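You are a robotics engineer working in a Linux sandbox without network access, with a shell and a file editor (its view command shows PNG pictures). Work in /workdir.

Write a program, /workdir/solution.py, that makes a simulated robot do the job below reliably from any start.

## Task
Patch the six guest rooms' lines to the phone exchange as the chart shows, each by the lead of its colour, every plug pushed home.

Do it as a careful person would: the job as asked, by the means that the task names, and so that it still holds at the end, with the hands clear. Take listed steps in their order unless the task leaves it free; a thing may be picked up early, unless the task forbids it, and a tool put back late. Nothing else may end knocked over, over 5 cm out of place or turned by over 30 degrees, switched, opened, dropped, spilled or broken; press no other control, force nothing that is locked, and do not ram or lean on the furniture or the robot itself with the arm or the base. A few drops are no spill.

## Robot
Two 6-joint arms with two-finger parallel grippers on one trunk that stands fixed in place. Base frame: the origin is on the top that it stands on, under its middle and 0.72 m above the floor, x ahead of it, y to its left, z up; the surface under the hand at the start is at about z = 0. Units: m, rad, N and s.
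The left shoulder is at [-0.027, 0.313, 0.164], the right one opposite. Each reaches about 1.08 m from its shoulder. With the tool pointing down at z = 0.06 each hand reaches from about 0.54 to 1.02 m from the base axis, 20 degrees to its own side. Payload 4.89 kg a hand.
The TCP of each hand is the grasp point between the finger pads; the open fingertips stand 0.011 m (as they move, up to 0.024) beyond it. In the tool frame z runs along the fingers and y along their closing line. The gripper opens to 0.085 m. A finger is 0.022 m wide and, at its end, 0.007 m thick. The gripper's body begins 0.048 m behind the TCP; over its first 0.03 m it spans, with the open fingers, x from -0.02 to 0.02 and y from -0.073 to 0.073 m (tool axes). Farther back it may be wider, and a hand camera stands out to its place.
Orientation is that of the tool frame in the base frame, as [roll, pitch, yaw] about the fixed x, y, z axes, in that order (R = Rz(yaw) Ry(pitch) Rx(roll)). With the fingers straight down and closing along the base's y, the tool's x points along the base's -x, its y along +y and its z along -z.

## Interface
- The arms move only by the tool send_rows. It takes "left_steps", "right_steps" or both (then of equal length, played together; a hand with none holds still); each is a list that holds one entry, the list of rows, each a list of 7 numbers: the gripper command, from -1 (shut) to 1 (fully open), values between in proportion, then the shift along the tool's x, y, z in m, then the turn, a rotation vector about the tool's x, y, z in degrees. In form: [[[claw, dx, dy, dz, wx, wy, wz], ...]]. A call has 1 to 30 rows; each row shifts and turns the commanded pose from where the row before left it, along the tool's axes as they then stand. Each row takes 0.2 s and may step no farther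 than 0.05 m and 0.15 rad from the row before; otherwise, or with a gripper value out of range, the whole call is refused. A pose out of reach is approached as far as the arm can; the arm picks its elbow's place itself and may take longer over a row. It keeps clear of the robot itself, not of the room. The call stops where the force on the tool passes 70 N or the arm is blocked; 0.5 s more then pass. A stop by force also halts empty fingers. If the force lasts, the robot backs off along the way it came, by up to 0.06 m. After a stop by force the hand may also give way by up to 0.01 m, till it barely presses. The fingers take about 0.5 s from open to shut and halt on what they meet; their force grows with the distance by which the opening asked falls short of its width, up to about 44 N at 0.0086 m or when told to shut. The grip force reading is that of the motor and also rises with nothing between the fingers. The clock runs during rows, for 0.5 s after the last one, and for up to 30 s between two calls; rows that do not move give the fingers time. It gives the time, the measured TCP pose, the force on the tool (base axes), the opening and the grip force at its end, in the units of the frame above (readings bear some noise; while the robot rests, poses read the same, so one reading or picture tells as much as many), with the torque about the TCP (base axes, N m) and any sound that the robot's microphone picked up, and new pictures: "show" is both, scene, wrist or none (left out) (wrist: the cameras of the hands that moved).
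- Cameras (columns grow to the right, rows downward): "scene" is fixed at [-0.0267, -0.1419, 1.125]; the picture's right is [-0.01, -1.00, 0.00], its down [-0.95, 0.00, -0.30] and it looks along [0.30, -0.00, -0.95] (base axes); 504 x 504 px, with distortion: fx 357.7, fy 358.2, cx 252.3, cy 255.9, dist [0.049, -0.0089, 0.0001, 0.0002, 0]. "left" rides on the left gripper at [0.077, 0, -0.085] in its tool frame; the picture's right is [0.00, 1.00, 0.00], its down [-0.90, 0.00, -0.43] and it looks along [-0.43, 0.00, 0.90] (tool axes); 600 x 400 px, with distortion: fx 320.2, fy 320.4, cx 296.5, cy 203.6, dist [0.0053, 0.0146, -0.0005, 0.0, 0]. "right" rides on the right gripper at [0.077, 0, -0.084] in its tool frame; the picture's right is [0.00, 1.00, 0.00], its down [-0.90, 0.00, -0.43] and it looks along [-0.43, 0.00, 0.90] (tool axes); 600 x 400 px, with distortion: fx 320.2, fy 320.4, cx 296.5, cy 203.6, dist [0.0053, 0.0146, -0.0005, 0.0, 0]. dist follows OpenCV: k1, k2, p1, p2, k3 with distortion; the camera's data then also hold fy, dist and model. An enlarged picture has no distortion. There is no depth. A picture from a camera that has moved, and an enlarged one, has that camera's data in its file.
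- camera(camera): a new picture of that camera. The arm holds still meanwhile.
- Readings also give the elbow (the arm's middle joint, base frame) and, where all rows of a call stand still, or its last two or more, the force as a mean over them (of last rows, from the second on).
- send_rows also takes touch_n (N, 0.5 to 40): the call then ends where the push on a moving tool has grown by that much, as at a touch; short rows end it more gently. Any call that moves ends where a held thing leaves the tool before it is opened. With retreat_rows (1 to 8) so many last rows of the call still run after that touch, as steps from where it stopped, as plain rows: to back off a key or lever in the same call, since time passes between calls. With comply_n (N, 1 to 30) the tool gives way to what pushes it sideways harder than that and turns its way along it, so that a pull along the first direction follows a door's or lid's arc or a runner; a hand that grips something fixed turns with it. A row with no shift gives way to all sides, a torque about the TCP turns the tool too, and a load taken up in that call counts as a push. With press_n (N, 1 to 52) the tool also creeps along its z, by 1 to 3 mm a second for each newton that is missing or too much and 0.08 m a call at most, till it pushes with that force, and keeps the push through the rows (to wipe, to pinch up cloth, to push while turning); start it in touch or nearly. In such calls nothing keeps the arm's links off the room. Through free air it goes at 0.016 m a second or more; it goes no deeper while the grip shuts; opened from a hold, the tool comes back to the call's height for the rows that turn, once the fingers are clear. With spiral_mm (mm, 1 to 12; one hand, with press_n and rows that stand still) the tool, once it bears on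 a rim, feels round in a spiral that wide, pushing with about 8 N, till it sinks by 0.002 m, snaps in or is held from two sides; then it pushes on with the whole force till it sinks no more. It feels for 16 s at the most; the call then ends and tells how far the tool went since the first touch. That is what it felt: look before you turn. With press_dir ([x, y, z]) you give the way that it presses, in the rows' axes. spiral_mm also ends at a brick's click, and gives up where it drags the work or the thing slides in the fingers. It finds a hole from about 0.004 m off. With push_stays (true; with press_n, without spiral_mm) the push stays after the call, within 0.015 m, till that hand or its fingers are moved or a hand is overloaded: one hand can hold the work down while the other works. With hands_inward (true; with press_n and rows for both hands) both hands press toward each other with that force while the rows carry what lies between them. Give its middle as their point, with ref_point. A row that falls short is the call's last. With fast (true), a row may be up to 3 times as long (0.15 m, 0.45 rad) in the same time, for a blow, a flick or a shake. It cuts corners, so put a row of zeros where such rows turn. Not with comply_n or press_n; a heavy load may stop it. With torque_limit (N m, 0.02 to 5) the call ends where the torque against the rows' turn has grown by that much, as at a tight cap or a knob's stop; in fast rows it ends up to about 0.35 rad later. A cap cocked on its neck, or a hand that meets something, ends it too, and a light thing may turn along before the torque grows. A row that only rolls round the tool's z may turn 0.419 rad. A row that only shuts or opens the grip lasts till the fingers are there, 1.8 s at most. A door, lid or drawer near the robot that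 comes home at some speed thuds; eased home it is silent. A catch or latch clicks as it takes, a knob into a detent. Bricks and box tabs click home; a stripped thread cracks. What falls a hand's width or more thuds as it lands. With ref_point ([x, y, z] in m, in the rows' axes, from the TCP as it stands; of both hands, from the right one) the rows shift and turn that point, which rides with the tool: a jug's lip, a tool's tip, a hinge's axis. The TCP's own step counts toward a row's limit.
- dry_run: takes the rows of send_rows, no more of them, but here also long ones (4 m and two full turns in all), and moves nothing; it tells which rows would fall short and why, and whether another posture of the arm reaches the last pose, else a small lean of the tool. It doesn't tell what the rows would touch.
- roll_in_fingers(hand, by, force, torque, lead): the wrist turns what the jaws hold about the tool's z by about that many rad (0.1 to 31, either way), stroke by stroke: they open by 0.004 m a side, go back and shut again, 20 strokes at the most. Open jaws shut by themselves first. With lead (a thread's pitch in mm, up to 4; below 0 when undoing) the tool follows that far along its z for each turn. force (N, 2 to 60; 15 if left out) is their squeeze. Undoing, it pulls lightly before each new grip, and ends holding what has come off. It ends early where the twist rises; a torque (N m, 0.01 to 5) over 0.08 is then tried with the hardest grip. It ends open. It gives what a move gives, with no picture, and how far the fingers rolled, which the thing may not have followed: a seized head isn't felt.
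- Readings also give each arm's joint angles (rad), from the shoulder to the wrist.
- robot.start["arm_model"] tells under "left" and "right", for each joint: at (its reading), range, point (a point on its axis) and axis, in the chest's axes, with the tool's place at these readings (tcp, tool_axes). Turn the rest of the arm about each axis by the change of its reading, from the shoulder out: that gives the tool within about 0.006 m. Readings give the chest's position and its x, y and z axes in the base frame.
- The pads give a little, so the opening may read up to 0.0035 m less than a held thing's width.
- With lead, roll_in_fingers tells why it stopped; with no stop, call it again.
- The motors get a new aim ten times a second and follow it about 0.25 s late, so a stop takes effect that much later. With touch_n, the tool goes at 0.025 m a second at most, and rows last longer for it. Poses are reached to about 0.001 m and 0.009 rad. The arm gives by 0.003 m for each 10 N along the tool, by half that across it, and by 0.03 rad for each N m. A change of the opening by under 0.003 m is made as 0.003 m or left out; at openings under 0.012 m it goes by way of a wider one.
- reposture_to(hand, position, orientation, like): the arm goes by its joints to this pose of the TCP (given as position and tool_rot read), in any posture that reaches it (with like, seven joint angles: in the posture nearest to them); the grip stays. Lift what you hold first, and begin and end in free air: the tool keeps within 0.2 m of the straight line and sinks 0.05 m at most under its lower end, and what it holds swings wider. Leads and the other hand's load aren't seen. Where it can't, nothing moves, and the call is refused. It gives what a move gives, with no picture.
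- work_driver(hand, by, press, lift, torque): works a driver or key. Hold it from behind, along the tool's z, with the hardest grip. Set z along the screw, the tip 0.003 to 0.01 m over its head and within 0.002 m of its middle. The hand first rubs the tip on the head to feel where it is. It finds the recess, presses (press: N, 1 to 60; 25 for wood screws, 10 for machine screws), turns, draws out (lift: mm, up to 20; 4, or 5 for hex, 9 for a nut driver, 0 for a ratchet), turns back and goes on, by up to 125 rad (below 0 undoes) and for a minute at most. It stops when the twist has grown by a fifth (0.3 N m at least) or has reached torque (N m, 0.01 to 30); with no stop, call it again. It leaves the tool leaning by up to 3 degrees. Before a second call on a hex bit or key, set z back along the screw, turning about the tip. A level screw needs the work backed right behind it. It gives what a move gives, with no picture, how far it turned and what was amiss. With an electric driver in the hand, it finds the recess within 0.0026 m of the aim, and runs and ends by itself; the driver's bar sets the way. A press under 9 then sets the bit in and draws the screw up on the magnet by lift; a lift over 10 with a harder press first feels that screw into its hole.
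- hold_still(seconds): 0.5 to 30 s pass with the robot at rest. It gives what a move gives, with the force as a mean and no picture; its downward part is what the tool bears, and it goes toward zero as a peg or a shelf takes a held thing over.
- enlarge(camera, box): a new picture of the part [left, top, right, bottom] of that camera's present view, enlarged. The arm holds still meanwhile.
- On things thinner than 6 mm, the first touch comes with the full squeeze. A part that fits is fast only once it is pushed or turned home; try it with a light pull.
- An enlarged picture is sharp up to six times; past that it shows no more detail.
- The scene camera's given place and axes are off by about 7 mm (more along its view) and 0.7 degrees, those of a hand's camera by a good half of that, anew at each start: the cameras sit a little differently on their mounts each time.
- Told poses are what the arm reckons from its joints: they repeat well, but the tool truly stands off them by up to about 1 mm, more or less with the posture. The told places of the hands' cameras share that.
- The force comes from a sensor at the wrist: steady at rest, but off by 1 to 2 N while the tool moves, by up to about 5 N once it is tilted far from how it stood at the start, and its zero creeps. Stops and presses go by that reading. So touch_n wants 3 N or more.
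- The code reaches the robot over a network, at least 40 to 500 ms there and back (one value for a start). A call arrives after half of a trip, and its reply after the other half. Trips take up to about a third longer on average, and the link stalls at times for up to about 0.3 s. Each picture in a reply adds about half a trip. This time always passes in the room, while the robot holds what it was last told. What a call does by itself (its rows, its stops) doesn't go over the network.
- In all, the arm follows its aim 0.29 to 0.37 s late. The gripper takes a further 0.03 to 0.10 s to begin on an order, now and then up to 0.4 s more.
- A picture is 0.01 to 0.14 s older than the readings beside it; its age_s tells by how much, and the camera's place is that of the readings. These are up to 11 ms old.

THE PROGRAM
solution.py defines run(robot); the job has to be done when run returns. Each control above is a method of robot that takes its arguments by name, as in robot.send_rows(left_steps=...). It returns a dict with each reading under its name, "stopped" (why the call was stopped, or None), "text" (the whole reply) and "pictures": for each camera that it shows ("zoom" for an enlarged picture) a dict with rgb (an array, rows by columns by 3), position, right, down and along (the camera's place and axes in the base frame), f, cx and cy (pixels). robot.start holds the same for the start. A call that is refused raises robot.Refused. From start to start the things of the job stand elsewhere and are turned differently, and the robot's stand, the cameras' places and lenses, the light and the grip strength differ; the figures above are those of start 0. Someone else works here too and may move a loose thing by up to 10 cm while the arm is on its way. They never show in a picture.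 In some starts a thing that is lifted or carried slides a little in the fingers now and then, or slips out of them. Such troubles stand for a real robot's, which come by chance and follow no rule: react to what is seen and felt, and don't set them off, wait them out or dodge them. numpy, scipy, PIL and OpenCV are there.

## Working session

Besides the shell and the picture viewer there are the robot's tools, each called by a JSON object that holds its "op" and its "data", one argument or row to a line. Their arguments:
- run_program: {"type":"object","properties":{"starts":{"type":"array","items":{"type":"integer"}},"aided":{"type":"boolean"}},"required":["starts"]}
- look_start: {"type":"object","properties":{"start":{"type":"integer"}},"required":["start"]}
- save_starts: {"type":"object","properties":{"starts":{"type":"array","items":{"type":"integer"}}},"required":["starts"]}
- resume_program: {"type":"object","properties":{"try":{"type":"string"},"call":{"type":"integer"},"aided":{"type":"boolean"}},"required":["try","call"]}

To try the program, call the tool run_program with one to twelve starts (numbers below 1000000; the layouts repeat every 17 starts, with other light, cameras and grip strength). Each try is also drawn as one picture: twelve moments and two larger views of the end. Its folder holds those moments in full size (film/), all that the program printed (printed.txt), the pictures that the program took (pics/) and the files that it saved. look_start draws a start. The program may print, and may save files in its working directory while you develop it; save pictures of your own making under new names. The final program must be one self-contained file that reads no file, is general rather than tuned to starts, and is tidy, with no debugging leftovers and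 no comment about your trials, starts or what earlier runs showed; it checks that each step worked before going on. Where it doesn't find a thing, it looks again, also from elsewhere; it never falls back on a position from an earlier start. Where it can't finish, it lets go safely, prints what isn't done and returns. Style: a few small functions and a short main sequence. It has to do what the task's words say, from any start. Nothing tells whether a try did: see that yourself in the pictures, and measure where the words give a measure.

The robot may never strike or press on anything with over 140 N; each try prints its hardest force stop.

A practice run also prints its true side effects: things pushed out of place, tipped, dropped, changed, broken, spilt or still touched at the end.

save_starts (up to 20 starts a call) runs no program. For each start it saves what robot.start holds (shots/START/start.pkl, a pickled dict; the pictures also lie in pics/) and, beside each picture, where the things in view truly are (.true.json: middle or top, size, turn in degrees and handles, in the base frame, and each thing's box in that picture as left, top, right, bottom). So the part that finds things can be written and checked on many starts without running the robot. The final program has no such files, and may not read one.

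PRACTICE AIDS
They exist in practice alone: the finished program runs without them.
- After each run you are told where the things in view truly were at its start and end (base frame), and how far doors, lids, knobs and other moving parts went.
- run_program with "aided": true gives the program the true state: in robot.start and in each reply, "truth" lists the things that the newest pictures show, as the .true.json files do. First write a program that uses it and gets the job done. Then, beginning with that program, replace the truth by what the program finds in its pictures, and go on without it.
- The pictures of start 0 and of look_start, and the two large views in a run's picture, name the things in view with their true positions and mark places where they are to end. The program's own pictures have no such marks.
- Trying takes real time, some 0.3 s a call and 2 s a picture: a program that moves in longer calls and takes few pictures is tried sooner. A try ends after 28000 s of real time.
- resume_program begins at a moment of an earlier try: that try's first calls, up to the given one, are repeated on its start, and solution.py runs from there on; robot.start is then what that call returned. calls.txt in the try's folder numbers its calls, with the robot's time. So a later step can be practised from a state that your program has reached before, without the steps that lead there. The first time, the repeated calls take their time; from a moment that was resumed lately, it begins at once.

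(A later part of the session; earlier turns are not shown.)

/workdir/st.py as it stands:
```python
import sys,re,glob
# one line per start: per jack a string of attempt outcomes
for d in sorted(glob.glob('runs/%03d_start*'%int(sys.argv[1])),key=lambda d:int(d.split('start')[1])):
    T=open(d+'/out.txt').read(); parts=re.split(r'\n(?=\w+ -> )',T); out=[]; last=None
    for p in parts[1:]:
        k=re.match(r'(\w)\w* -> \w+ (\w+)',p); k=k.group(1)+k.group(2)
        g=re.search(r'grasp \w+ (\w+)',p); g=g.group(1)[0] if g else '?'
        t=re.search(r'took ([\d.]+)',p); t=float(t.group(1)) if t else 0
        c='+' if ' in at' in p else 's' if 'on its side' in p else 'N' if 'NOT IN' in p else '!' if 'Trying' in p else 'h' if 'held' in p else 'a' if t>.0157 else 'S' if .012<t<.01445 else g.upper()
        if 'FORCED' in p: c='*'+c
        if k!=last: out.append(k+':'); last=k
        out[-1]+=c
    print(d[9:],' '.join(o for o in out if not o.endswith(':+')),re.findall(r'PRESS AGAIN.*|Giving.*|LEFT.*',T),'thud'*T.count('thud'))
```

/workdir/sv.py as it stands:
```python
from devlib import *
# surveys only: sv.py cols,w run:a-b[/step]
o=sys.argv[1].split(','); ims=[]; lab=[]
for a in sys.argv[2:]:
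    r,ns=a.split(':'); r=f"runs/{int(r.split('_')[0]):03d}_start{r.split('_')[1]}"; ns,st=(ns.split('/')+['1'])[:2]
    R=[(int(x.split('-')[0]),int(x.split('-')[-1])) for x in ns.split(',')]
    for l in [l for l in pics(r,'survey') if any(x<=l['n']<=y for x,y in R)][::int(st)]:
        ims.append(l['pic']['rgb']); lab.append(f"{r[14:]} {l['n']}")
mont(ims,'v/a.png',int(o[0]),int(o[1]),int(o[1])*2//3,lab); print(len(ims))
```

{"op": "run_program", "data": {
  "starts": [301,302,303]
}}

```text
start 301: the program ran to its end; ended at 1838 s after 980 calls; force stops 0; side effects: none; picture: runs/036_start301/film.png
truly, at the start (base frame, m): red patch lead middle [0.343, -0.278, 0.003]; red phone plug middle [0.453, -0.213, 0.007], turned -70.0 degrees; red phone plug middle [0.462, -0.247, 0.007], turned -63.0 degrees; yellow patch lead middle [0.433, 0.529, 0.003]; yellow phone plug middle [0.52, 0.494, 0.007], turned -69.0 degrees; yellow phone plug middle [0.532, 0.462, 0.007], turned -69.0 degrees; green patch lead middle [0.373, -0.102, 0.003]; green phone plug middle [0.496, -0.067, 0.007], turned -92.0 degrees; green phone plug middle [0.495, -0.101, 0.007], turned -92.0 degrees; blue patch lead middle [0.171, 0.558, 0.003]; blue phone plug middle [0.296, 0.544, 0.007], turned -104.0 degrees; blue phone plug middle [0.288, 0.511, 0.007], turned -104.0 degrees; white patch lead middle [0.257, -0.322, 0.004]; white phone plug middle [0.374, -0.276, 0.007], turned -77.0 degrees; white phone plug middle [0.381, -0.301, 0.007], turned -73.0 degrees; purple patch lead middle [0.328, 0.483, 0.003]
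truly, at the end (base frame, m): red patch lead middle [0.202, 0.204, 0.019]; red phone plug middle [0.294, 0.087, 0.03], turned -90.0 degrees; red phone plug middle [0.295, 0.357, 0.03], turned -89.0 degrees; yellow patch lead middle [0.209, 0.211, 0.029]; yellow phone plug middle [0.294, 0.32, 0.03], turned -88.0 degrees; yellow phone plug middle [0.295, 0.123, 0.03], turned -90.0 degrees; green patch lead middle [0.236, 0.131, 0.022]; green phone plug middle [0.295, 0.285, 0.03], turned -90.0 degrees; green phone plug middle [0.294, -0.021, 0.03], turned -91.0 degrees; blue patch lead middle [0.199, 0.153, 0.017]; blue phone plug middle [0.294, 0.051, 0.03], turned -90.0 degrees; blue phone plug middle [0.294, 0.249, 0.03], turned -90.0 degrees; white patch lead middle [0.195, 0.076, 0.017]; white phone plug middle [0.295, 0.213, 0.03], turned -90.0 degrees; white phone plug middle [0.294, -0.057, 0.03], turned -90.0 degrees; purple patch lead middle [0.207, 0.126, 0.014]

start 302: the program ran to its end; ended at 2404 s after 1286 calls; force stops 0; side effects: none; picture: runs/036_start302/film.png
truly, at the start (base frame, m): red patch lead middle [0.353, -0.294, 0.008]; red phone plug middle [0.47, -0.256, 0.007], turned -80.0 degrees; red phone plug middle [0.476, -0.29, 0.007], turned -80.0 degrees; yellow phone plug middle [0.373, 0.488, 0.007], turned -105.0 degrees; yellow phone plug middle [0.364, 0.455, 0.007], turned -105.0 degrees; green patch lead middle [0.252, -0.291, 0.003]; green phone plug middle [0.377, -0.281, 0.007], turned -93.0 degrees; green phone plug middle [0.375, -0.315, 0.007], turned -93.0 degrees; blue patch lead middle [0.389, 0.316, 0.003]; blue phone plug middle [0.515, 0.319, 0.007], turned -96.0 degrees; blue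 phone plug middle [0.511, 0.285, 0.007], turned -96.0 degrees; white patch lead middle [0.34, -0.356, 0.003]; white phone plug middle [0.464, -0.337, 0.007], turned -89.0 degrees; white phone plug middle [0.465, -0.371, 0.007], turned -89.0 degrees; purple patch lead middle [0.218, 0.281, 0.003]; purple phone plug middle [0.339, 0.314, 0.007], turned -83.0 degrees
truly, at the end (base frame, m): red patch lead middle [0.204, 0.087, 0.028]; red phone plug middle [0.294, -0.062, 0.03], turned -92.0 degrees; red phone plug middle [0.257, 0.239, 0.013], turned 123.0 degrees; yellow patch lead middle [0.196, 0.072, 0.013]; yellow phone plug middle [0.294, -0.027, 0.03], turned -91.0 degrees; yellow phone plug middle [0.294, 0.17, 0.03], turned -88.0 degrees; green patch lead middle [0.211, -0.039, 0.038]; green phone plug middle [0.294, -0.171, 0.03], turned -90.0 degrees; green phone plug middle [0.294, 0.135, 0.03], turned -91.0 degrees; blue patch lead middle [0.203, -0.019, 0.019]; blue phone plug middle [0.294, -0.099, 0.03], turned -90.0 degrees; blue phone plug middle [0.294, 0.098, 0.03], turned -88.0 degrees; white patch lead middle [0.211, -0.088, 0.021]; white phone plug middle [0.294, -0.206, 0.03], turned -92.0 degrees; white phone plug middle [0.294, 0.063, 0.03], turned -88.0 degrees; purple patch lead middle [0.19, -0.053, 0.012]

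start 303: the program ran to its end; ended at 947 s after 597 calls; force stops 0; side effects: none; picture: runs/036_start303/film.png
truly, at the start (base frame, m): red patch lead middle [0.35, -0.543, 0.003]; red phone plug middle [0.472, -0.521, 0.007], turned -83.0 degrees; red phone plug middle [0.476, -0.555, 0.007], turned -83.0 degrees; yellow patch lead middle [0.25, 0.28, 0.003]; yellow phone plug middle [0.374, 0.303, 0.007], turned -87.0 degrees; yellow phone plug middle [0.376, 0.269, 0.007], turned -87.0 degrees; green patch lead middle [0.357, -0.424, 0.003]; green phone plug middle [0.483, -0.421, 0.007], turned -96.0 degrees; green phone plug middle [0.479, -0.455, 0.007], turned -96.0 degrees; blue patch lead middle [0.354, 0.248, 0.003]; blue phone plug middle [0.475, 0.268, 0.007], turned -124.0 degrees; blue phone plug middle [0.456, 0.24, 0.007], turned -124.0 degrees; white patch lead middle [0.152, -0.654, 0.003]; white phone plug middle [0.258, -0.586, 0.007], turned -65.0 degrees; white phone plug middle [0.273, -0.617, 0.007], turned -65.0 degrees; purple patch lead middle [0.297, 0.146, 0.003]
truly, at the end (base frame, m): red patch lead middle [0.208, -0.08, 0.021]; red phone plug middle [0.294, -0.213, 0.03], turned -91.0 degrees; red phone plug middle [0.294, 0.057, 0.03], turned -90.0 degrees; yellow patch lead middle [0.197, -0.078, 0.012]; yellow phone plug middle [0.294, -0.177, 0.03], turned -90.0 degrees; yellow phone plug middle [0.294, 0.021, 0.03], turned -89.0 degrees; green patch lead middle [0.23, -0.165, 0.023]; green phone plug middle [0.294, -0.015, 0.03], turned -90.0 degrees; green phone plug middle [0.294, -0.32, 0.03], turned -92.0 degrees; blue patch lead middle [0.204, -0.163, 0.013]; blue phone plug middle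 [0.294, -0.249, 0.03], turned -90.0 degrees; blue phone plug middle [0.294, -0.051, 0.03], turned -90.0 degrees; white patch lead middle [0.21, -0.221, 0.02]; white phone plug middle [0.294, -0.357, 0.03], turned -92.0 degrees; white phone plug middle [0.294, -0.087, 0.03], turned -90.0 degrees; purple patch lead middle [0.189, -0.203, 0.011]
```

```bash
cd /workdir; python3 st.py 36; python3 lg.py 36_302 36_303 36_301
```

```text
start301 yA:CCCNSSSSaSSS pD:SSS+ yA:SSS+ ['LEFT [] 980 1837.9'] 
start302 r111:CC!C!!!hhhSS r111:!!!!!!C!!!C!!!!CS ['PRESS AGAIN exchange E 0.010640642742164242', "LEFT ['room 111'] 1286 2403.6"] 
start303 g113:!+ ['LEFT [] 597 946.6'] 
== runs/036_start302
red>111@399 | right cord 0.00 [14 -273 8] [-19 25 -0] 0.018000000000000002 | took 0.0032 43.6 | lay 2.2 0 [16 -389 7] -69
red>111@415 | left cord 0.00 [-71 -284 3] [-42 0 0] 0.018000000000000002 | took 0.0032 43.7 | hoist 0.14 [-62 -247 159]
red>111@433 | T: the plug is no longer there.
red>111@444 | right cord 0.00 [-133 -185 3] [-109 0 0] 0.018000000000000002 | took 0.0032 43.4 | hoist 0.18 [-90 -141 164]
red>111@495 | left cord 0.00 [-49 -321 3] [-44 0 0] 0.018000000000000002 | !! 534 touch | T: something is in the way of the fingers.
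red>111@535 | left cord 0.59 [-60 -308 3] [-56 0 0] 0.018000000000000002 | took 0.0023 42.5 | !! 574 touch | T: the lead caught or slipped on the way.
red>111@579 | T: the plug is no longer there.
red>111@599 | right direct 0.58 [-53 -324 7] [-34 15 0] 0.026000000000000002 | !! 610 touch | took 0.0148 44.0 | held -0.94 x 8.7 z -1.0 pitch 16.7 gap 0.0148 | lay 0.7 0 [-9 -437 7] -54 TIPPED
red>111@622 | right direct 0.85 [-18 -406 7] [-62 7 0] 0.026000000000000002 | took 0.0148 43.8 | held -0.47 x -0.6 z 4.0 pitch 10.4 gap 0.0148 | lay 8.1 -20 [-110 -278 7] -72 TIPPED
red>111@658 | right direct 0.68 [-135 -193 7] [-32 0 0] 0.026000000000000002 | took 0.0151 43.7 | held -1.16 x -6.9 z 3.6 pitch -4.5 gap 0.0148 | lay 5.2 -20 [-52 -422 7] -62 TIPPED
red>111@678 | left direct 0.92 [-129 -244 7] [32 0 0] 0.026000000000000002 | took 0.014 43.5 | lay 1.3 0 [-105 -343 7] -18 TIPPED
red>111@700 | left direct 0.92 [-112 -330 7] [-11 0 0] 0.026000000000000002 | took 0.014 43.6 | lay 2.7 0 [-136 -182 7] 59 TIPPED
red>111@835 | T: the plug is no longer there.
red>111@841 | right direct 0.86 [-89 -127 7] [-133 0 0] 0.026000000000000002 | took 0.014 44.1 | !! 854 touch | T: the lead caught or slipped on the way.
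red>111@859 | right direct 0.66 [-86 -129 7] [-124 0 0] 0.02 | took 0.014 43.9 | !! 880 touch | T: the lead caught or slipped on the way.
red>111@885 | right direct 0.69 [-86 -129 7] [-120 7 0] 0.026000000000000002 | took 0.014 43.8 | !! 901 touch | T: the lead caught or slipped on the way.
red>111@906 | right direct 0.75 [-91 -143 7] [-116 0 0] 0.026000000000000002 | took 0.014 44.8 | !! 919 touch | T: the lead caught or slipped on the way.
red>111@924 | left direct 0.82 [-91 -142 7] [-112 0 0] 0.026000000000000002 | took 0.014 44.1 | !! 949 touch | T: the lead caught or slipped on the way.
red>111@954 | right cord 0.00 [-218 -53 3] [-111 0 0] 0.018000000000000002 | took 0.0029 43.9 | lay 1.5 0 [-181 -104 7] -91
red>111@998 | right direct 0.85 [-118 -122 7] [-99 0 0] 0.026000000000000002 | took 0.016 43.1 | !! 1009 touch | !! 1012 touch | T: the lead did not come up in the fingers.
red>111@1016 | right direct 0.70 [-111 -119 7] [-99 7 0] 0.026000000000000002 | took 0.0196 44.3 | !! 1027 the held thing left the tool; the commanded pose is now the measured one'] | !! 1030 touch | T: the lead did not come up in the fingers.
red>111@1034 | right direct 0.69 [-121 -110 7] [-96 7 0] 0.026000000000000002 | took 0.02 44.2 | !! 1047 touch | T: the lead caught or slipped on the way.
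red>111@1052 | left cord 0.00 [-217 -101 3] [-112 0 0] 0.018000000000000002 | took 0.0029 44.2 | lay 0.2 0 [-210 -153 7] -102
red>111@1095 | right cord 0.71 [-178 -96 3] [27 0 0] 0.018000000000000002 | took 0.0 32.9 | T: the lead did not come up in the fingers.
red>111@1127 | right direct 0.69 [-113 -124 7] [-105 0 0] 0.026000000000000002 | took 0.014 43.8 | !! 1138 touch | !! 1141 touch | T: the lead did not come up in the fingers.
red>111@1145 | right direct 0.70 [-111 -119 7] [-101 7 0] 0.026000000000000002 | took 0.0196 43.7 | !! 1156 touch | !! 1159 touch | T: the lead did not come up in the fingers.
red>111@1163 | right direct 0.75 [-115 -125 7] [-98 0 0] 0.026000000000000002 | took 0.0196 43.6 | !! 1182 touch | !! 1185 touch | T: the lead did not come up in the fingers | !! 1189 touch | !! 1190 touch 
red>111@1190 | left cord 0.00 [-167 -90 3] [32 0 0] 0.018000000000000002 | !! 1228 touch | took 0.002 44.3 | lay 2.0 0 [-182 122 7] 82
red>111@1235 | left direct 0.80 [-136 112 7] [4 0 0] 0.026000000000000002 | took 0.014 44.0 | lay 2.2 20 [-60 317 7] 54 TIPPED | PRESS AGAIN E 0.010640642742164242 | Not done: no plug is home in 111 | LEFT ['111'] 1286 2403.6
== runs/036_start303
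green>113@409 | left cord 0.00 [-141 -143 3] [-31 0 0] 0.018000000000000002 | took 0.0029 33.7 | !! 434 touch | !! 438 touch | T: the lead did not come up in the fingers.
LEFT [] 597 946.6
== runs/036_start301
yellow>A@265 | left cord 0.00 [98 316 3] [11 0 0] 0.018000000000000002 | took 0.0032 28.1 | lay 0.4 0 [165 408 7] 41
yellow>A@281 | left cord 0.00 [122 373 3] [36 0 0] 0.018000000000000002 | took 0.0032 28.1 | lay 0.9 0 [105 460 7] 76
yellow>A@300 | left cord 0.00 [50 360 3] [39 0 0] 0.018000000000000002 | took 0.0036 27.7 | hoist 0.12 [40 330 141]
yellow>A@316 | left direct 0.84 [105 400 7] [-58 0 0] 0.026000000000000002 | took 0.0148 28.3 | held 0.52 x -2.0 z 3.0 pitch -11.0 gap 0.0152 | NOT IN | lay 2.0 0 [218 396 7] -28 TIPPED
yellow>A@390 | left direct 0.80 [194 398 7] [-9 0 0] 0.026000000000000002 | took 0.014 27.7 | lay 4.9 0 [112 285 7] -79 TIPPED
yellow>A@406 | left direct 0.88 [114 286 7] [-51 0 0] 0.026000000000000002 | took 0.014 27.6 | lay 3.3 0 [267 352 7] -1 TIPPED
yellow>A@422 | left direct 0.90 [219 343 7] [-11 0 0] 0.026000000000000002 | took 0.014 27.6 | lay 6.1 0 [107 408 7] 9 TIPPED
yellow>A@453 | left direct 0.89 [103 404 7] [2 0 0] 0.026000000000000002 | took 0.014 27.7 | lay 7.0 0 [40 291 7] -58 TIPPED
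yellow>A@488 | left direct 0.68 [49 304 7] [-26 0 0] 0.026000000000000002 | took 0.0204 27.9 | lay 2.6 0 [99 510 7] 54 TIPPED
yellow>A@504 | left direct 0.89 [72 426 7] [4 0 0] 0.026000000000000002 | took 0.014 27.9 | lay 4.7 0 [72 385 7] -16 TIPPED
yellow>A@523 | left direct 0.90 [70 388 7] [-11 0 0] 0.026000000000000002 | took 0.0144 27.9 | lay 1.4 0 [94 542 7] 49 TIPPED
yellow>A@539 | left direct 0.89 [39 447 7] [6 0 0] 0.026000000000000002 | took 0.014 27.4 | lay 2.6 0 [63 426 7] -4 TIPPED
purple>D@579 | left direct 0.89 [-34 308 7] [54 15 0] 0.026000000000000002 | took 0.014 27.9 | lay 0.8 0 [99 318 7] 24 TIPPED
purple>D@611 | left direct 0.90 [96 316 7] [32 0 0] 0.026000000000000002 | took 0.014 27.8 | lay 8.7 0 [18 292 7] 42 TIPPED
purple>D@627 | left direct 0.91 [44 334 7] [60 0 0] 0.026000000000000002 | took 0.014 28.0 | lay 0.6 0 [100 372 7] 50 TIPPED
yellow>A@880 | right direct 0.78 [-99 245 7] [26 7 0] 0.026000000000000002 | took 0.014 27.5 | lay 7.6 0 [-96 -184 7] -94 TIPPED
yellow>A@905 | right direct 0.77 [-99 -135 7] [-60 0 0] 0.026000000000000002 | took 0.014 27.6 | lay 7.3 0 [-196 -8 7] -70 TIPPED
yellow>A@921 | right direct 0.89 [-218 -23 7] [-69 0 0] 0.026000000000000002 | took 0.014 27.8 | lay 1.2 0 [-146 -212 7] -69 TIPPED
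LEFT [] 980 1837.9
```

```bash
cd /workdir && python3 lg.py 36_302 -a | head -12 | cut -c1-250; head -12 runs/036_start302/out.txt; python3 sv.py 5,390 36_302:360-720
```

```text
== runs/036_start302
purple>116@223 | left direct 0.89 [31 279 7] [6 0 0] 0.02 | took 0.0148 43.9 | held 0.24 x -0.1 z -0.7 pitch 0.6 gap 0.0148 | in at 0.0 0.0
purple>D@246 | left direct 0.86 [2 310 7] [47 0 0] 0.026000000000000002 | took 0.0148 44.4 | held 0.73 x -0.9 z 0.1 pitch 1.5 gap 0.0148 | in at 0.0 0.0
yellow>112@270 | left direct 0.88 [52 457 7] [-15 0 0] 0.02 | took 0.0148 43.4 | held 0.17 x 0.0 z 0.2 pitch 0.3 gap 0.0148 | in at 0.0 0.0
yellow>A@294 | left direct 0.93 [-12 409 7] [45 7 -0] 0.026000000000000002 | took 0.0151 43.9 | held 0.88 x -0.3 z -0.2 pitch 0.3 gap 0.0148 | in at 0.0 0.0
blue>114@326 | left direct 0.85 [197 286 7] [-4 0 0] 0.02 | took 0.0148 43.9 | held 0.40 x 0.2 z -0.7 pitch 1.0 gap 0.0148 | in at 0.0 0.0
blue>C@350 | left direct 0.85 [-3 295 7] [34 0 0] 0.026000000000000002 | took 0.0148 44.2 | held 0.83 x -0.4 z 0.0 pitch 0.3 gap 0.0148 | in at 0.0 0.0
red>B@374 | right direct 0.94 [159 -258 7] [11 0 0] 0.02 | took 0.0151 43.8 | held 0.85 x -1.6 z 0.6 pitch 0.3 gap 0.0148 | in at 0.0 0.0
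red>111@399 | right cord 0.00 [14 -273 8] [-19 25 -0] 0.018000000000000002 | took 0.0032 43.6 | lay 2.2 0 [16 -389 7] -69
red>111@415 | left cord 0.00 [-71 -284 3] [-42 0 0] 0.018000000000000002 | took 0.0032 43.7 | hoist 0.14 [-62 -247 159]
red>111@433 | T: the plug is no longer there.
red>111@444 | right cord 0.00 [-133 -185 3] [-109 0 0] 0.018000000000000002 | took 0.0032 43.4 | hoist 0.18 [-90 -141 164]
boxes 0.61 [0.31   0.0025] -0.0
calibrated left [6, 6, 6, 6, 6, 6, 6, 6] 0.32 [ 0.3044  0.0001 -0.0001]
fits [0.79 0.63 0.83] chart 0.75 [ 0.5071 -0.0119] 0.7580753107430389 {'purple': (5, 3), 'white': (4, 5), 'blue': (3, 2), 'green': (2, 4), 'yellow': (1, 0), 'red': (0, 1)}
reach left ['012345', '012345', '012345', '012345', '012345', '012345', '012345', '012345', '012345', '012345', '012345', '012345']
calibrated right [6, 6, 6, 6, 6, 6, 6, 6] 0.4 [0.3046 0.     0.0002]
reach right ['012345', '012345', '012345', '012345', '012345', '012345', '012345', '012345', '012345', '012345', '012345', '012345']
breaks {'red': 0.0, 'yellow': 0.0, 'green': 2.0, 'blue': 1.0, 'purple': 0.0, 'white': 0.5}
purple -> room 116  call 223 t 97.9
  grasp left direct score 0.89 [ 31. 279.   7.] [6. 0. 0.] 0.02 
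  took 0.0148 43.9
  held 0.24 x -0.1 z -0.7 pitch 0.6 gap 0.0148 
    push -3.0 -> -2.8 [0.1 0.1 0.1] 
34
```

View /workdir/v/a.png

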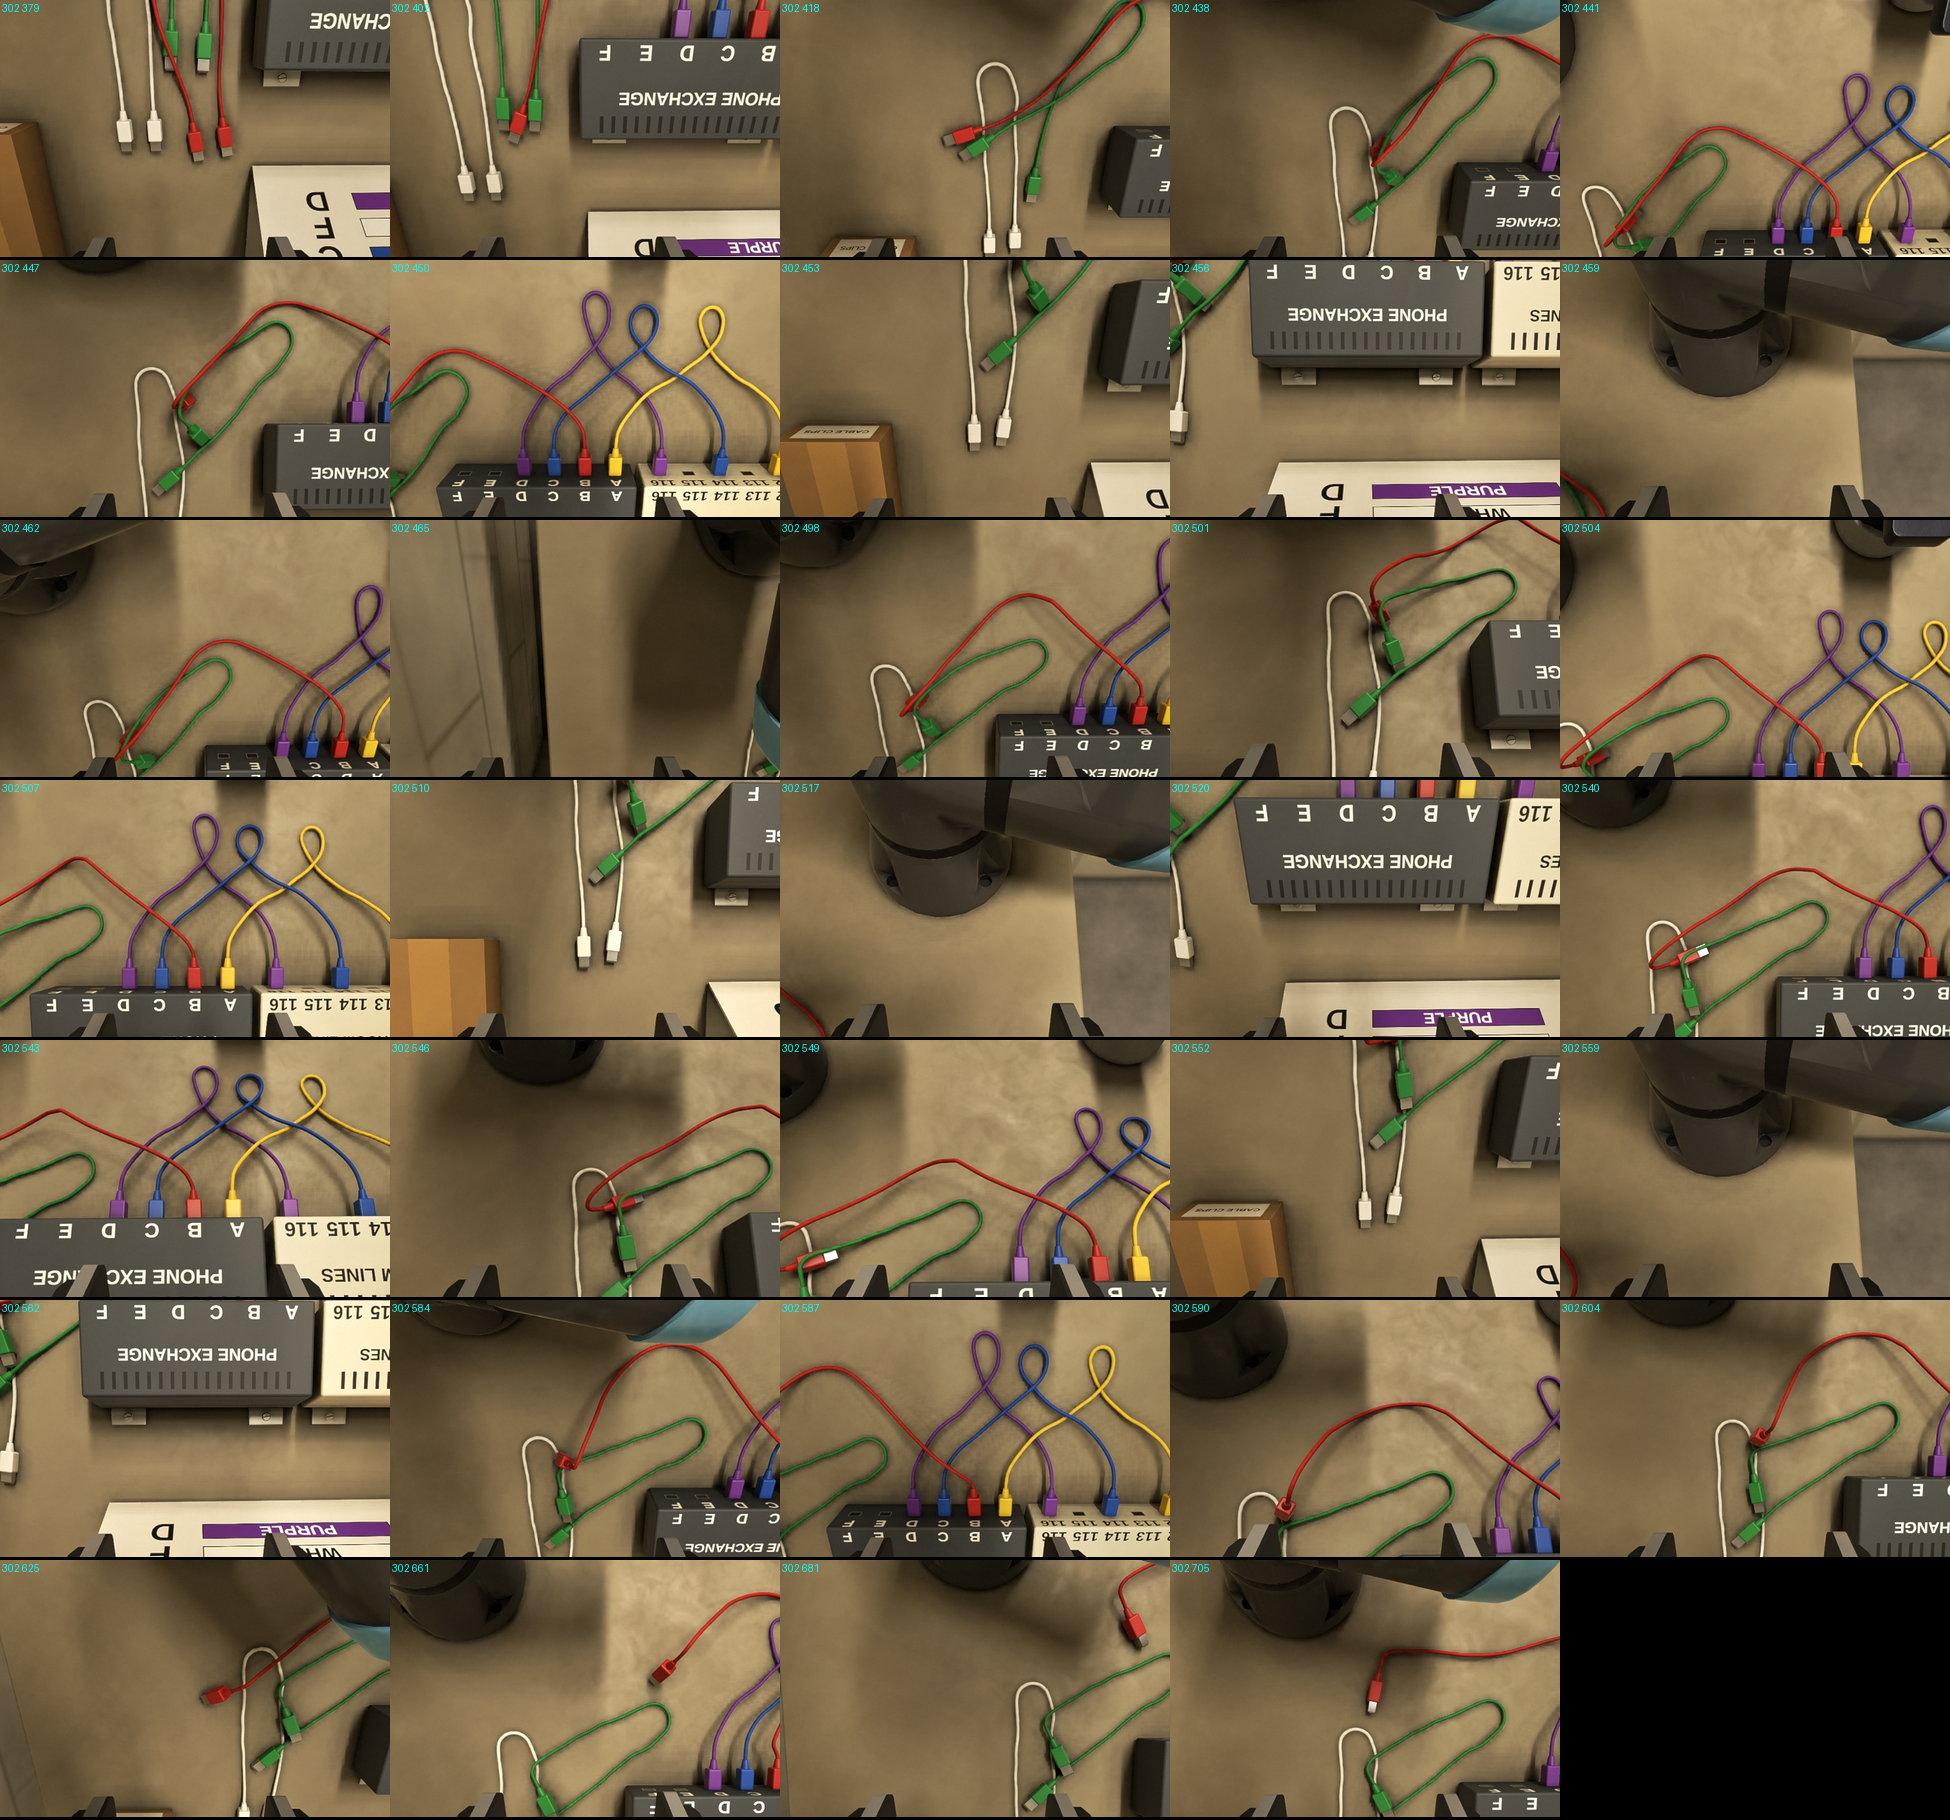

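```bash
cd /workdir && head -8 runs/036_start301/out.txt | tail -2; python3 lg.py 36_301 -a | head -4 | cut -c1-250; python3 sv.py 5,390 36_301:200-660
```

```text
reach right ['012345', '012345', '012345', '012345', '012345', '012345', '012345', '012345', '012345', '012345', '012345', '012345']
breaks {'red': 1.0, 'yellow': 0.0, 'green': 0.0, 'blue': 0.0, 'purple': 0.0, 'white': 1.0}
== runs/036_start301
yellow>112@241 | left direct 0.72 [209 340 7] [17 0 0] 0.02 | took 0.0152 27.5 | held 0.05 x -0.7 z 0.7 pitch -0.4 gap 0.0148 | in at 0.0 0.0
yellow>A@265 | left cord 0.00 [98 316 3] [11 0 0] 0.018000000000000002 | took 0.0032 28.1 | lay 0.4 0 [165 408 7] 41
yellow>A@281 | left cord 0.00 [122 373 3] [36 0 0] 0.018000000000000002 | took 0.0032 28.1 | lay 0.9 0 [105 460 7] 76
29
```

View /workdir/v/a.png

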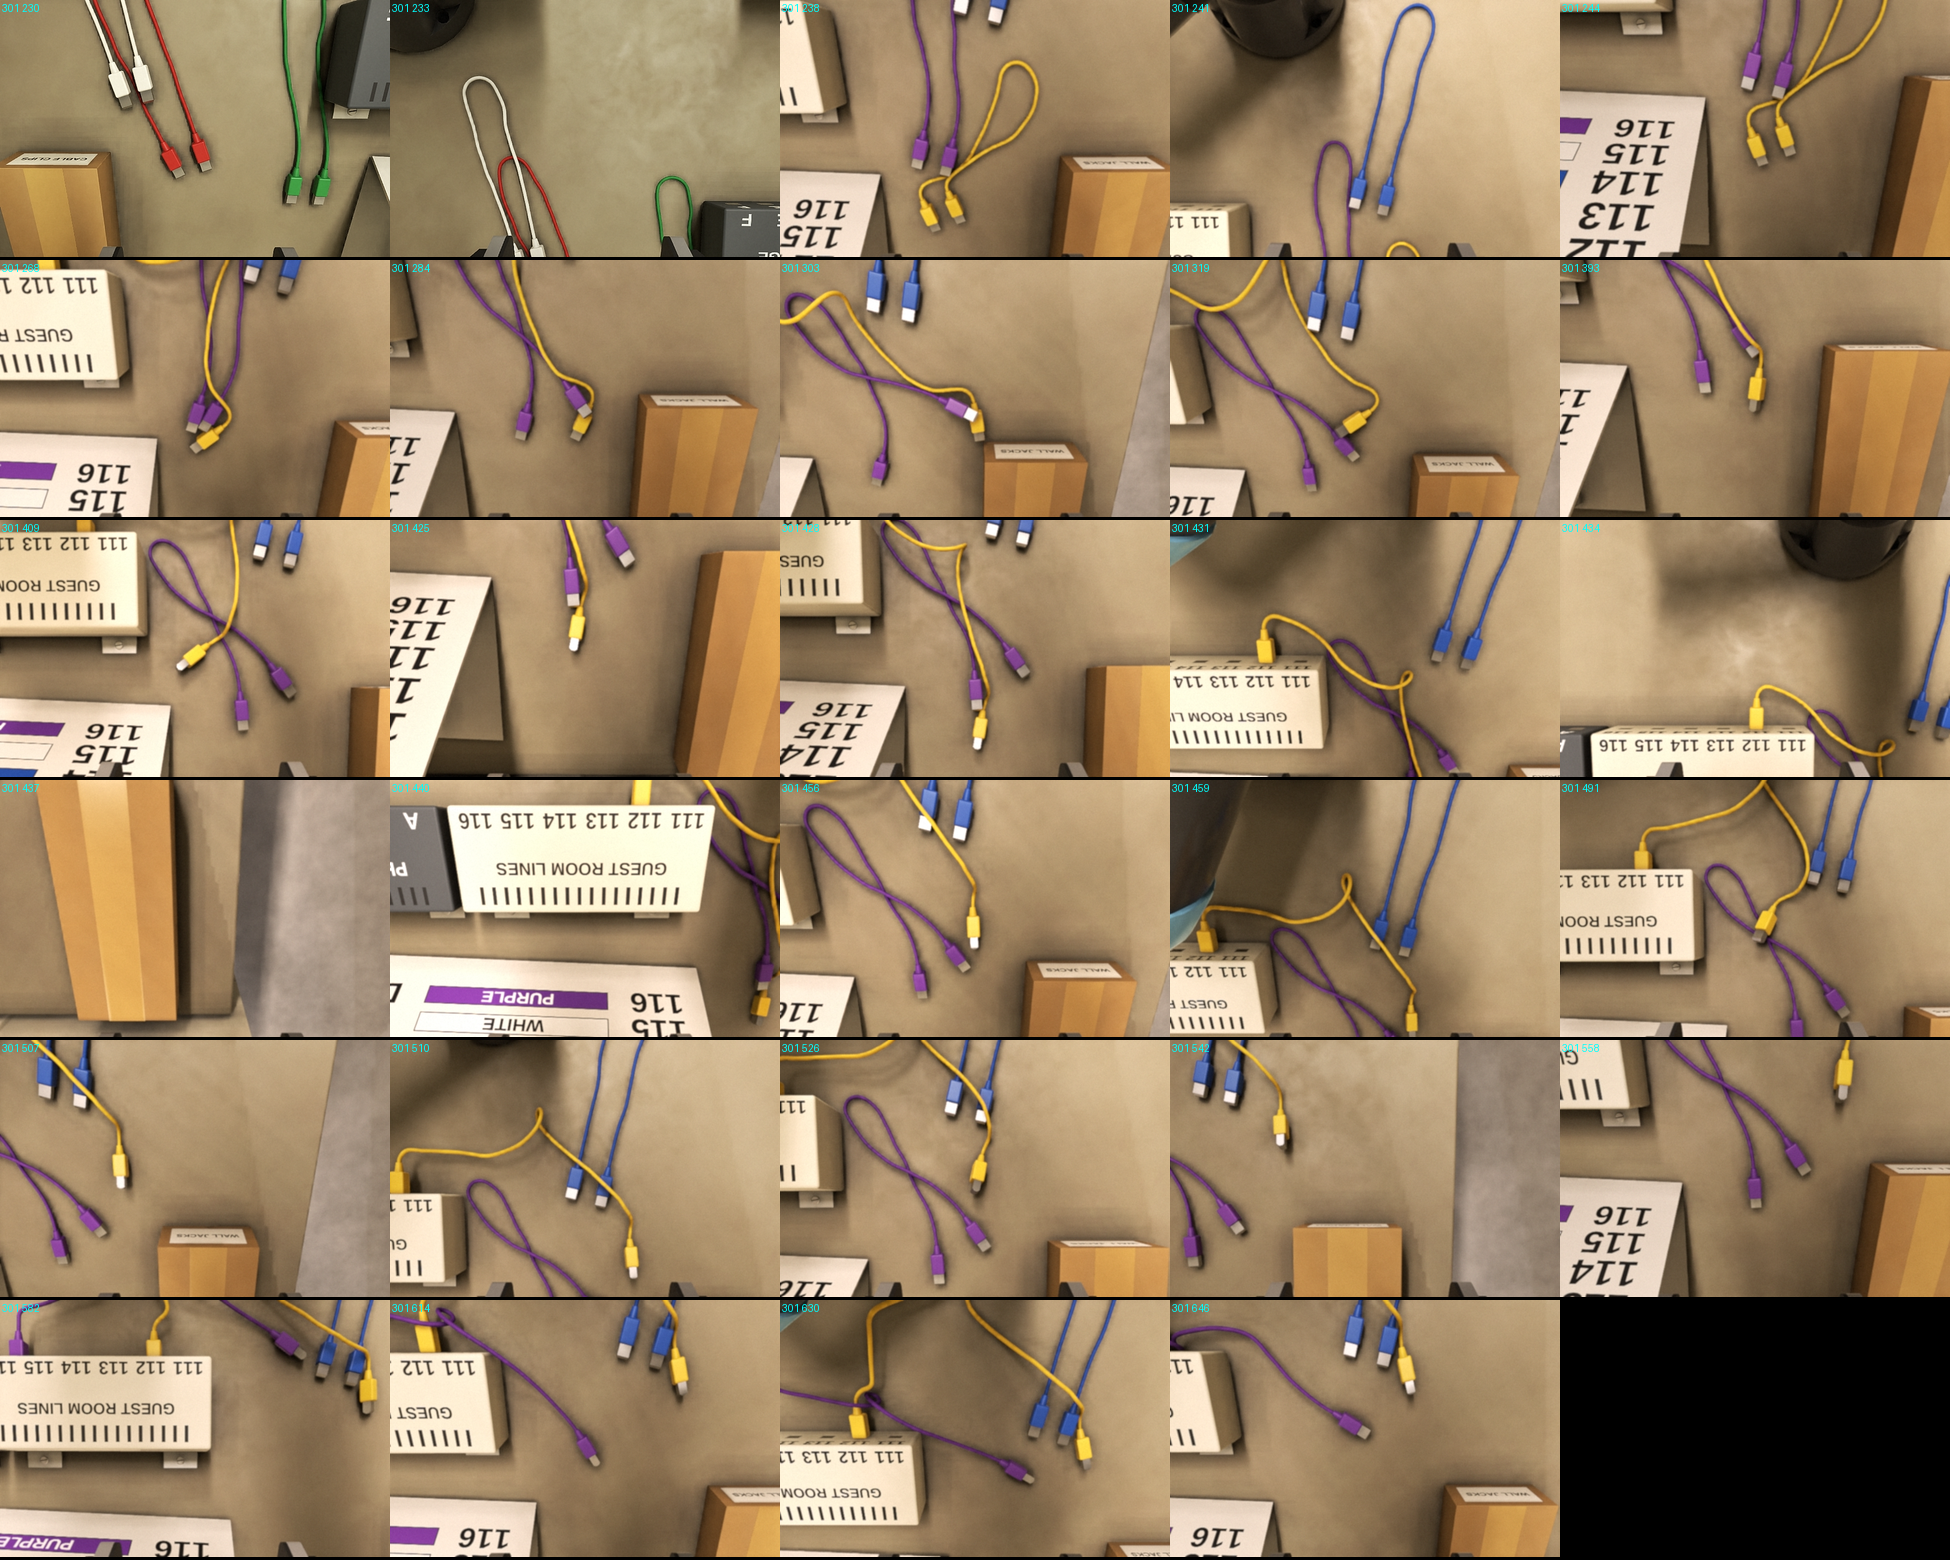

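```bash
cd /workdir && cat src/e_leadz_held.py; grep -h "held.*true" runs/*/out.txt | awk '{print $NF}' | sort -n | uniq -c | tail -12; grep -n "upside\|keyed\|on its side" src_v*/*.py e*.py t*.py | head -20; cat e7.py | head -60
```

```text
# ---------------------------------------------------------------- seeing a plug in the fingers

def both_sides(*edges):
    return [np.multiply(edge, [1, side, 1]) for edge in edges for side in (1, -1)]


EDGES_FROM_BEHIND = both_sides(
    [(26.6, 3, 4), (26.6, 5.5, 4)], [(19, 5.87, 4), (26, 5.87, 4)], [(14.5, 0, 6.6), (14.5, 5, 6.6)],
    [(-8.1, 4.1, -6.6), (-8.1, 5.8, -6.6)], [(-19, 2.9, 0), (-15, 3.4, 0)])
EDGES_FROM_AHEAD = both_sides(
    [(28, 0, 1.5), (28, 4.5, 1.5)], [(26, 0, 4), (26, 5, 4)], [(19, 5.87, 4), (25.5, 5.87, 4)],
    [(15.1, 0, 4), (15.1, 5, 4)], [(-8.1, 4, 6.6), (-8.1, 5.8, 6.6)])


def fit_held_plug(view, expected):
    """How well a plug's edges show near the expected frame, and its shift along x and z and pitch from there."""
    ends = np.array(EDGES_FROM_BEHIND if (inv(expected) @ view.frame)[0, 3] < 0 else EDGES_FROM_AHEAD) * MM
    x, y, z = np.linspace(ends[:, 0], ends[:, 1], 8).T
    lengthwise = ends[:, 0, 0] != ends[:, 1, 0]

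    def contrast(moves, blur):
        dx, dy, dz, pitch = (moves * [MM, MM, MM, np.pi / 180]).T[..., None, None]
        points = [dx + x * np.cos(pitch) + z * np.sin(pitch), dy + y, dz + z * np.cos(pitch) - x * np.sin(pitch)]
        pixels = view.project(apply(expected, np.stack(points, -1))).reshape(len(moves), -1, 2)
        slopes = np.gradient(cv2.GaussianBlur(np.sqrt(view.rgb), (0, 0), blur) * blur, axis=(0, 1))
        down, across = (np.linalg.norm(sample(slope, pixels).reshape(-1, *x.shape, 3).mean(2), axis=2)
                        for slope in slopes)
        return np.log(0.03 + np.where(lengthwise, across, down)).mean(1)

    def search(around, steps, counts, blur):
        tries = grid(*[step * np.arange(-count, count + 1) for step, count in zip(steps, counts)]).reshape(-1, 4)
        moves = around + tries
        scores = contrast(moves, blur) - 0.1 * np.linalg.norm(moves / [3, 2, 3, 6], axis=1)
        return scores.max(), moves[scores.argmax()]

    _, move = search(0, (0.5, 1, 1, 2), (14, 1, 7, 10), 3.5)
    _, move = search(move, (0.25, 0.2, 0.5, 0.7), (12, 3, 6, 5), 1.8)
    score, move = search(move, (0.1, 0.1, 0.2, 0.3), (12, 2, 5, 5), 1.3)
    return score, move[0] * MM, move[2] * MM, move[3]
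     17 93
     13 94
      3 95
      4 96
      2 97
      1 98
      1 99
      1 100
      1 102
      1 106
      1 108
      1 109
src_v2/g_work.py:206:    """Lay the plug where it can be taken anew; one that is held on its side is tipped over."""
src_v3/g_work.py:257:    """Lay the plug where it can be taken anew; one that is held on its side is tipped over."""
src_v4/g_work.py:279:    """Lay the plug where it can be taken anew; one that is held on its side is tipped over."""
src_v5/g_work.py:245:        raise Trouble("the plug lies on its side")
src_v5/g_work.py:332:    """Lay the plug where it can be taken anew; one that lay on its side is rolled over."""
src_v6/g_work.py:245:        raise Trouble("the plug lies on its side")
src_v6/g_work.py:332:    """Lay the plug where it can be taken anew; one that lay on its side is rolled over."""
src_v7/g_work.py:256:        raise Trouble("the plug lies on its side")
src_v7/g_work.py:355:    """Lay the plug where it can be taken anew; one that lay on its side is rolled over."""
e1.py:113:    """Lay the plug where it can be taken anew; one that lay on its side is rolled over."""
e3.py:71:    """Lay the plug where it can be taken anew; one that lay on its side is rolled over."""
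from ed import *
cut('g_','def strain(','def other_plugs','''def strain(desk, plug, lying, spot, shape):
    """How ill a spot suits the lead's other end. `shape`, if any, is the span and spread to give the lead."""
    span, spread = shape or (FREE_CORD, 0.06)
    cost = 0
    for seat in desk.seats(plug.colour):
        slack = span - cord_needed(desk, seat, spot[:3, 3])
        cost += 40 * (abs(slack) if shape else max(0, -slack))
    for twin in other_plugs(desk, plug):
        if twin.colour == plug.colour:
            beside, moved = apply(inv(lying), [twin.frame[:3, 3], spot[:3, 3]])[:, 1]
            cost += 30 * max(0, spread - (beside - moved) * np.sign(beside))
    return cost


''')
sub('g_','def free_spots(desk, grasp, jacks, tipped)','def free_spots(desk, grasp, jacks, shape)')
sub('g_','lying, spot, tipped)','lying, spot, shape)')
sub('g_','''    for spot, place in itertools.islice(ways_to_lay(desk, grasp, free_spots(desk, grasp, jacks, tipped), gap), 25):''','''    spots = free_spots(desk, grasp, jacks, next(shapes) if tipped else None)
    for spot, place in itertools.islice(ways_to_lay(desk, grasp, spots, gap), 25):''')
sub('g_','''def lay_down(desk, grasp, jacks):
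    """Lay the plug where it can be taken anew."""''','''def lay_down(desk, grasp, jacks, shapes):
    """Lay the plug where it can be taken anew; if its cord had tipped it, give the lead the next shape."""''')
sub('g_','lay_down(desk, grasp, jacks)\n','lay_down(desk, grasp, jacks, shapes)\n')
sub('g_','    desk.tried = []\n    for attempt','    desk.tried, shapes = [], itertools.cycle(LEAD_SHAPES)\n    for attempt')
sub('g_','GENTLE = 8\n','''GENTLE = 8

# Shapes to give a lead whose plug lies tipped: how far it is drawn from a seated end, or spread from a loose one.
LEAD_SHAPES = [(0.36, 0.13), (0.39, 0.19), (0.24, 0.08), (0.41, 0.24), (0.3, 0.16)]
''')
```

```bash
cd /workdir && for n in 26 27 28 29 30 31 32; do echo "-- $n"; python3 st.py $n 2>/dev/null | cut -c1-200; done; cat start0/pics/000_scene.true.json 2>/dev/null | head -c 1500; ls shots/0 shots/0/pics
```

```text
-- 26
start52 pD:SS [] 
-- 27
start53  ['LEFT [] 546 982.6'] 
start54  ['LEFT [] 549 910.1'] 
start59 b114:C+ rB:CSS+ ['LEFT [] 638 1020.6'] 
start60  ['LEFT [] 545 1011.7'] 
start67 pD:!!+ ['LEFT [] 588 982.6'] 
start69 p116:C+ pD:C+ yA:C+ b114:C+ g113:C+ ['LEFT [] 646 1135.7'] 
start72 b114:C+ ['PRESS AGAIN room 115 0.010979001604332617', 'LEFT [] 580 982.7'] 
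start75 b114:!+ ['LEFT [] 570 1099.3'] 
start79 b114:+C+ y112:+!!!!!!!!!C!! y112:!!!!!!!!!!!! ['Giving up: the left arm did not get out of the way.', "LEFT ['room 112'] 3465 2282.1"] 
start80 p116:C+ pD:C+ r111:NR+ ['LEFT [] 702 1251.6'] 
start81 r111:CC+ g113:R+ ['LEFT [] 719 1066.5'] 
start82 g113:R+ ['LEFT [] 585 1011.5'] 
-- 28
start79  [] 
-- 29
start79 y112:CCR!RRR!+ [] 
-- 30
start79 y112:!C!!C!CC!C! [] 
-- 31
start1011 b114:C+ ['LEFT 6 A 414 618.8'] 
start1014 b114:RRRRRRRRRRRR y112:RR+ yA:!C+ ['LEFT 4 A 711 1087.7'] 
start1031 b114:RRRRRR+ y112:RR+ ['LEFT 6 A 639 905.1'] 
start1048 b114:RRRRRRRR+ y112:R+ ['LEFT 6 A 660 1023.7'] 
start1065 b114:+C!+ y112:+!CCCRSCSSa!! ['LEFT 5 B 1097 1264.6'] 
start1082 b114:+!!C+ y112:+!!C!!C!!C+ ['LEFT 6 B 1016 1324.8'] 
start1099 b114:+C+ y112:+!!!!!C+ ['LEFT 6 B 1062 953.7'] 
start1116 b114:RRRRRR+ y112:R+ ['LEFT 6 A 627 824.5'] 
start1133 b114:RRRRRRRRR+ y112:RR+ ['LEFT 6 A 691 971.9'] 
start1150 b114:+C+ y112:+!!!!C!!ChaCC ['LEFT 5 B 1176 1337.0'] 
start1167 b114:RRRRRR!CRC!C y112:RR+ ['LEFT 4 A 664 1091.7'] 
start1184 b114:RRRRRR+ y112:R+ ['LEFT 6 A 619 866.9'] 
-- 32
start96 b114:++ y112:++ ['LEFT [] 658 1168.3'] 
start119 r111:R+ g113:C+ ['LEFT [] 584 1095.8'] 
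start120 pD:S+ yA:C+ b114:C+ g113:C+ ['LEFT [] 637 1154.5'] 
start122  ['LEFT [] 548 1065.9'] 
start124 yA:R+ ['LEFT [] 585 1164.0'] 
start130 b114:++ y112:++ ['LEFT [] 661 1039.9'] 
start131 yA:a+ p116:C+ w115:!!!+ ['LEFT [] 667 1069.8'] 
start133 g113:!+ ['LEFT [] 603 1104.6'] 
start147 b114:++ y112:++ ['LEFT [] 668 1134.5'] 
start164 b114:++ y112:++ ['LEFT [] 660 1169.8'] 
start181 b114:++ y112:++ ['LEFT [] 660 1066.5'] 
start198 b114:++ y112:++ ['LEFT [] 659 951.6'] 
shots/0:
pics
start.pkl

shots/0/pics:
000_left.json
000_left.png
000_left.true.json
000_right.json
000_right.png
000_right.true.json
000_scene.json
000_scene.png
000_scene.true.json
```

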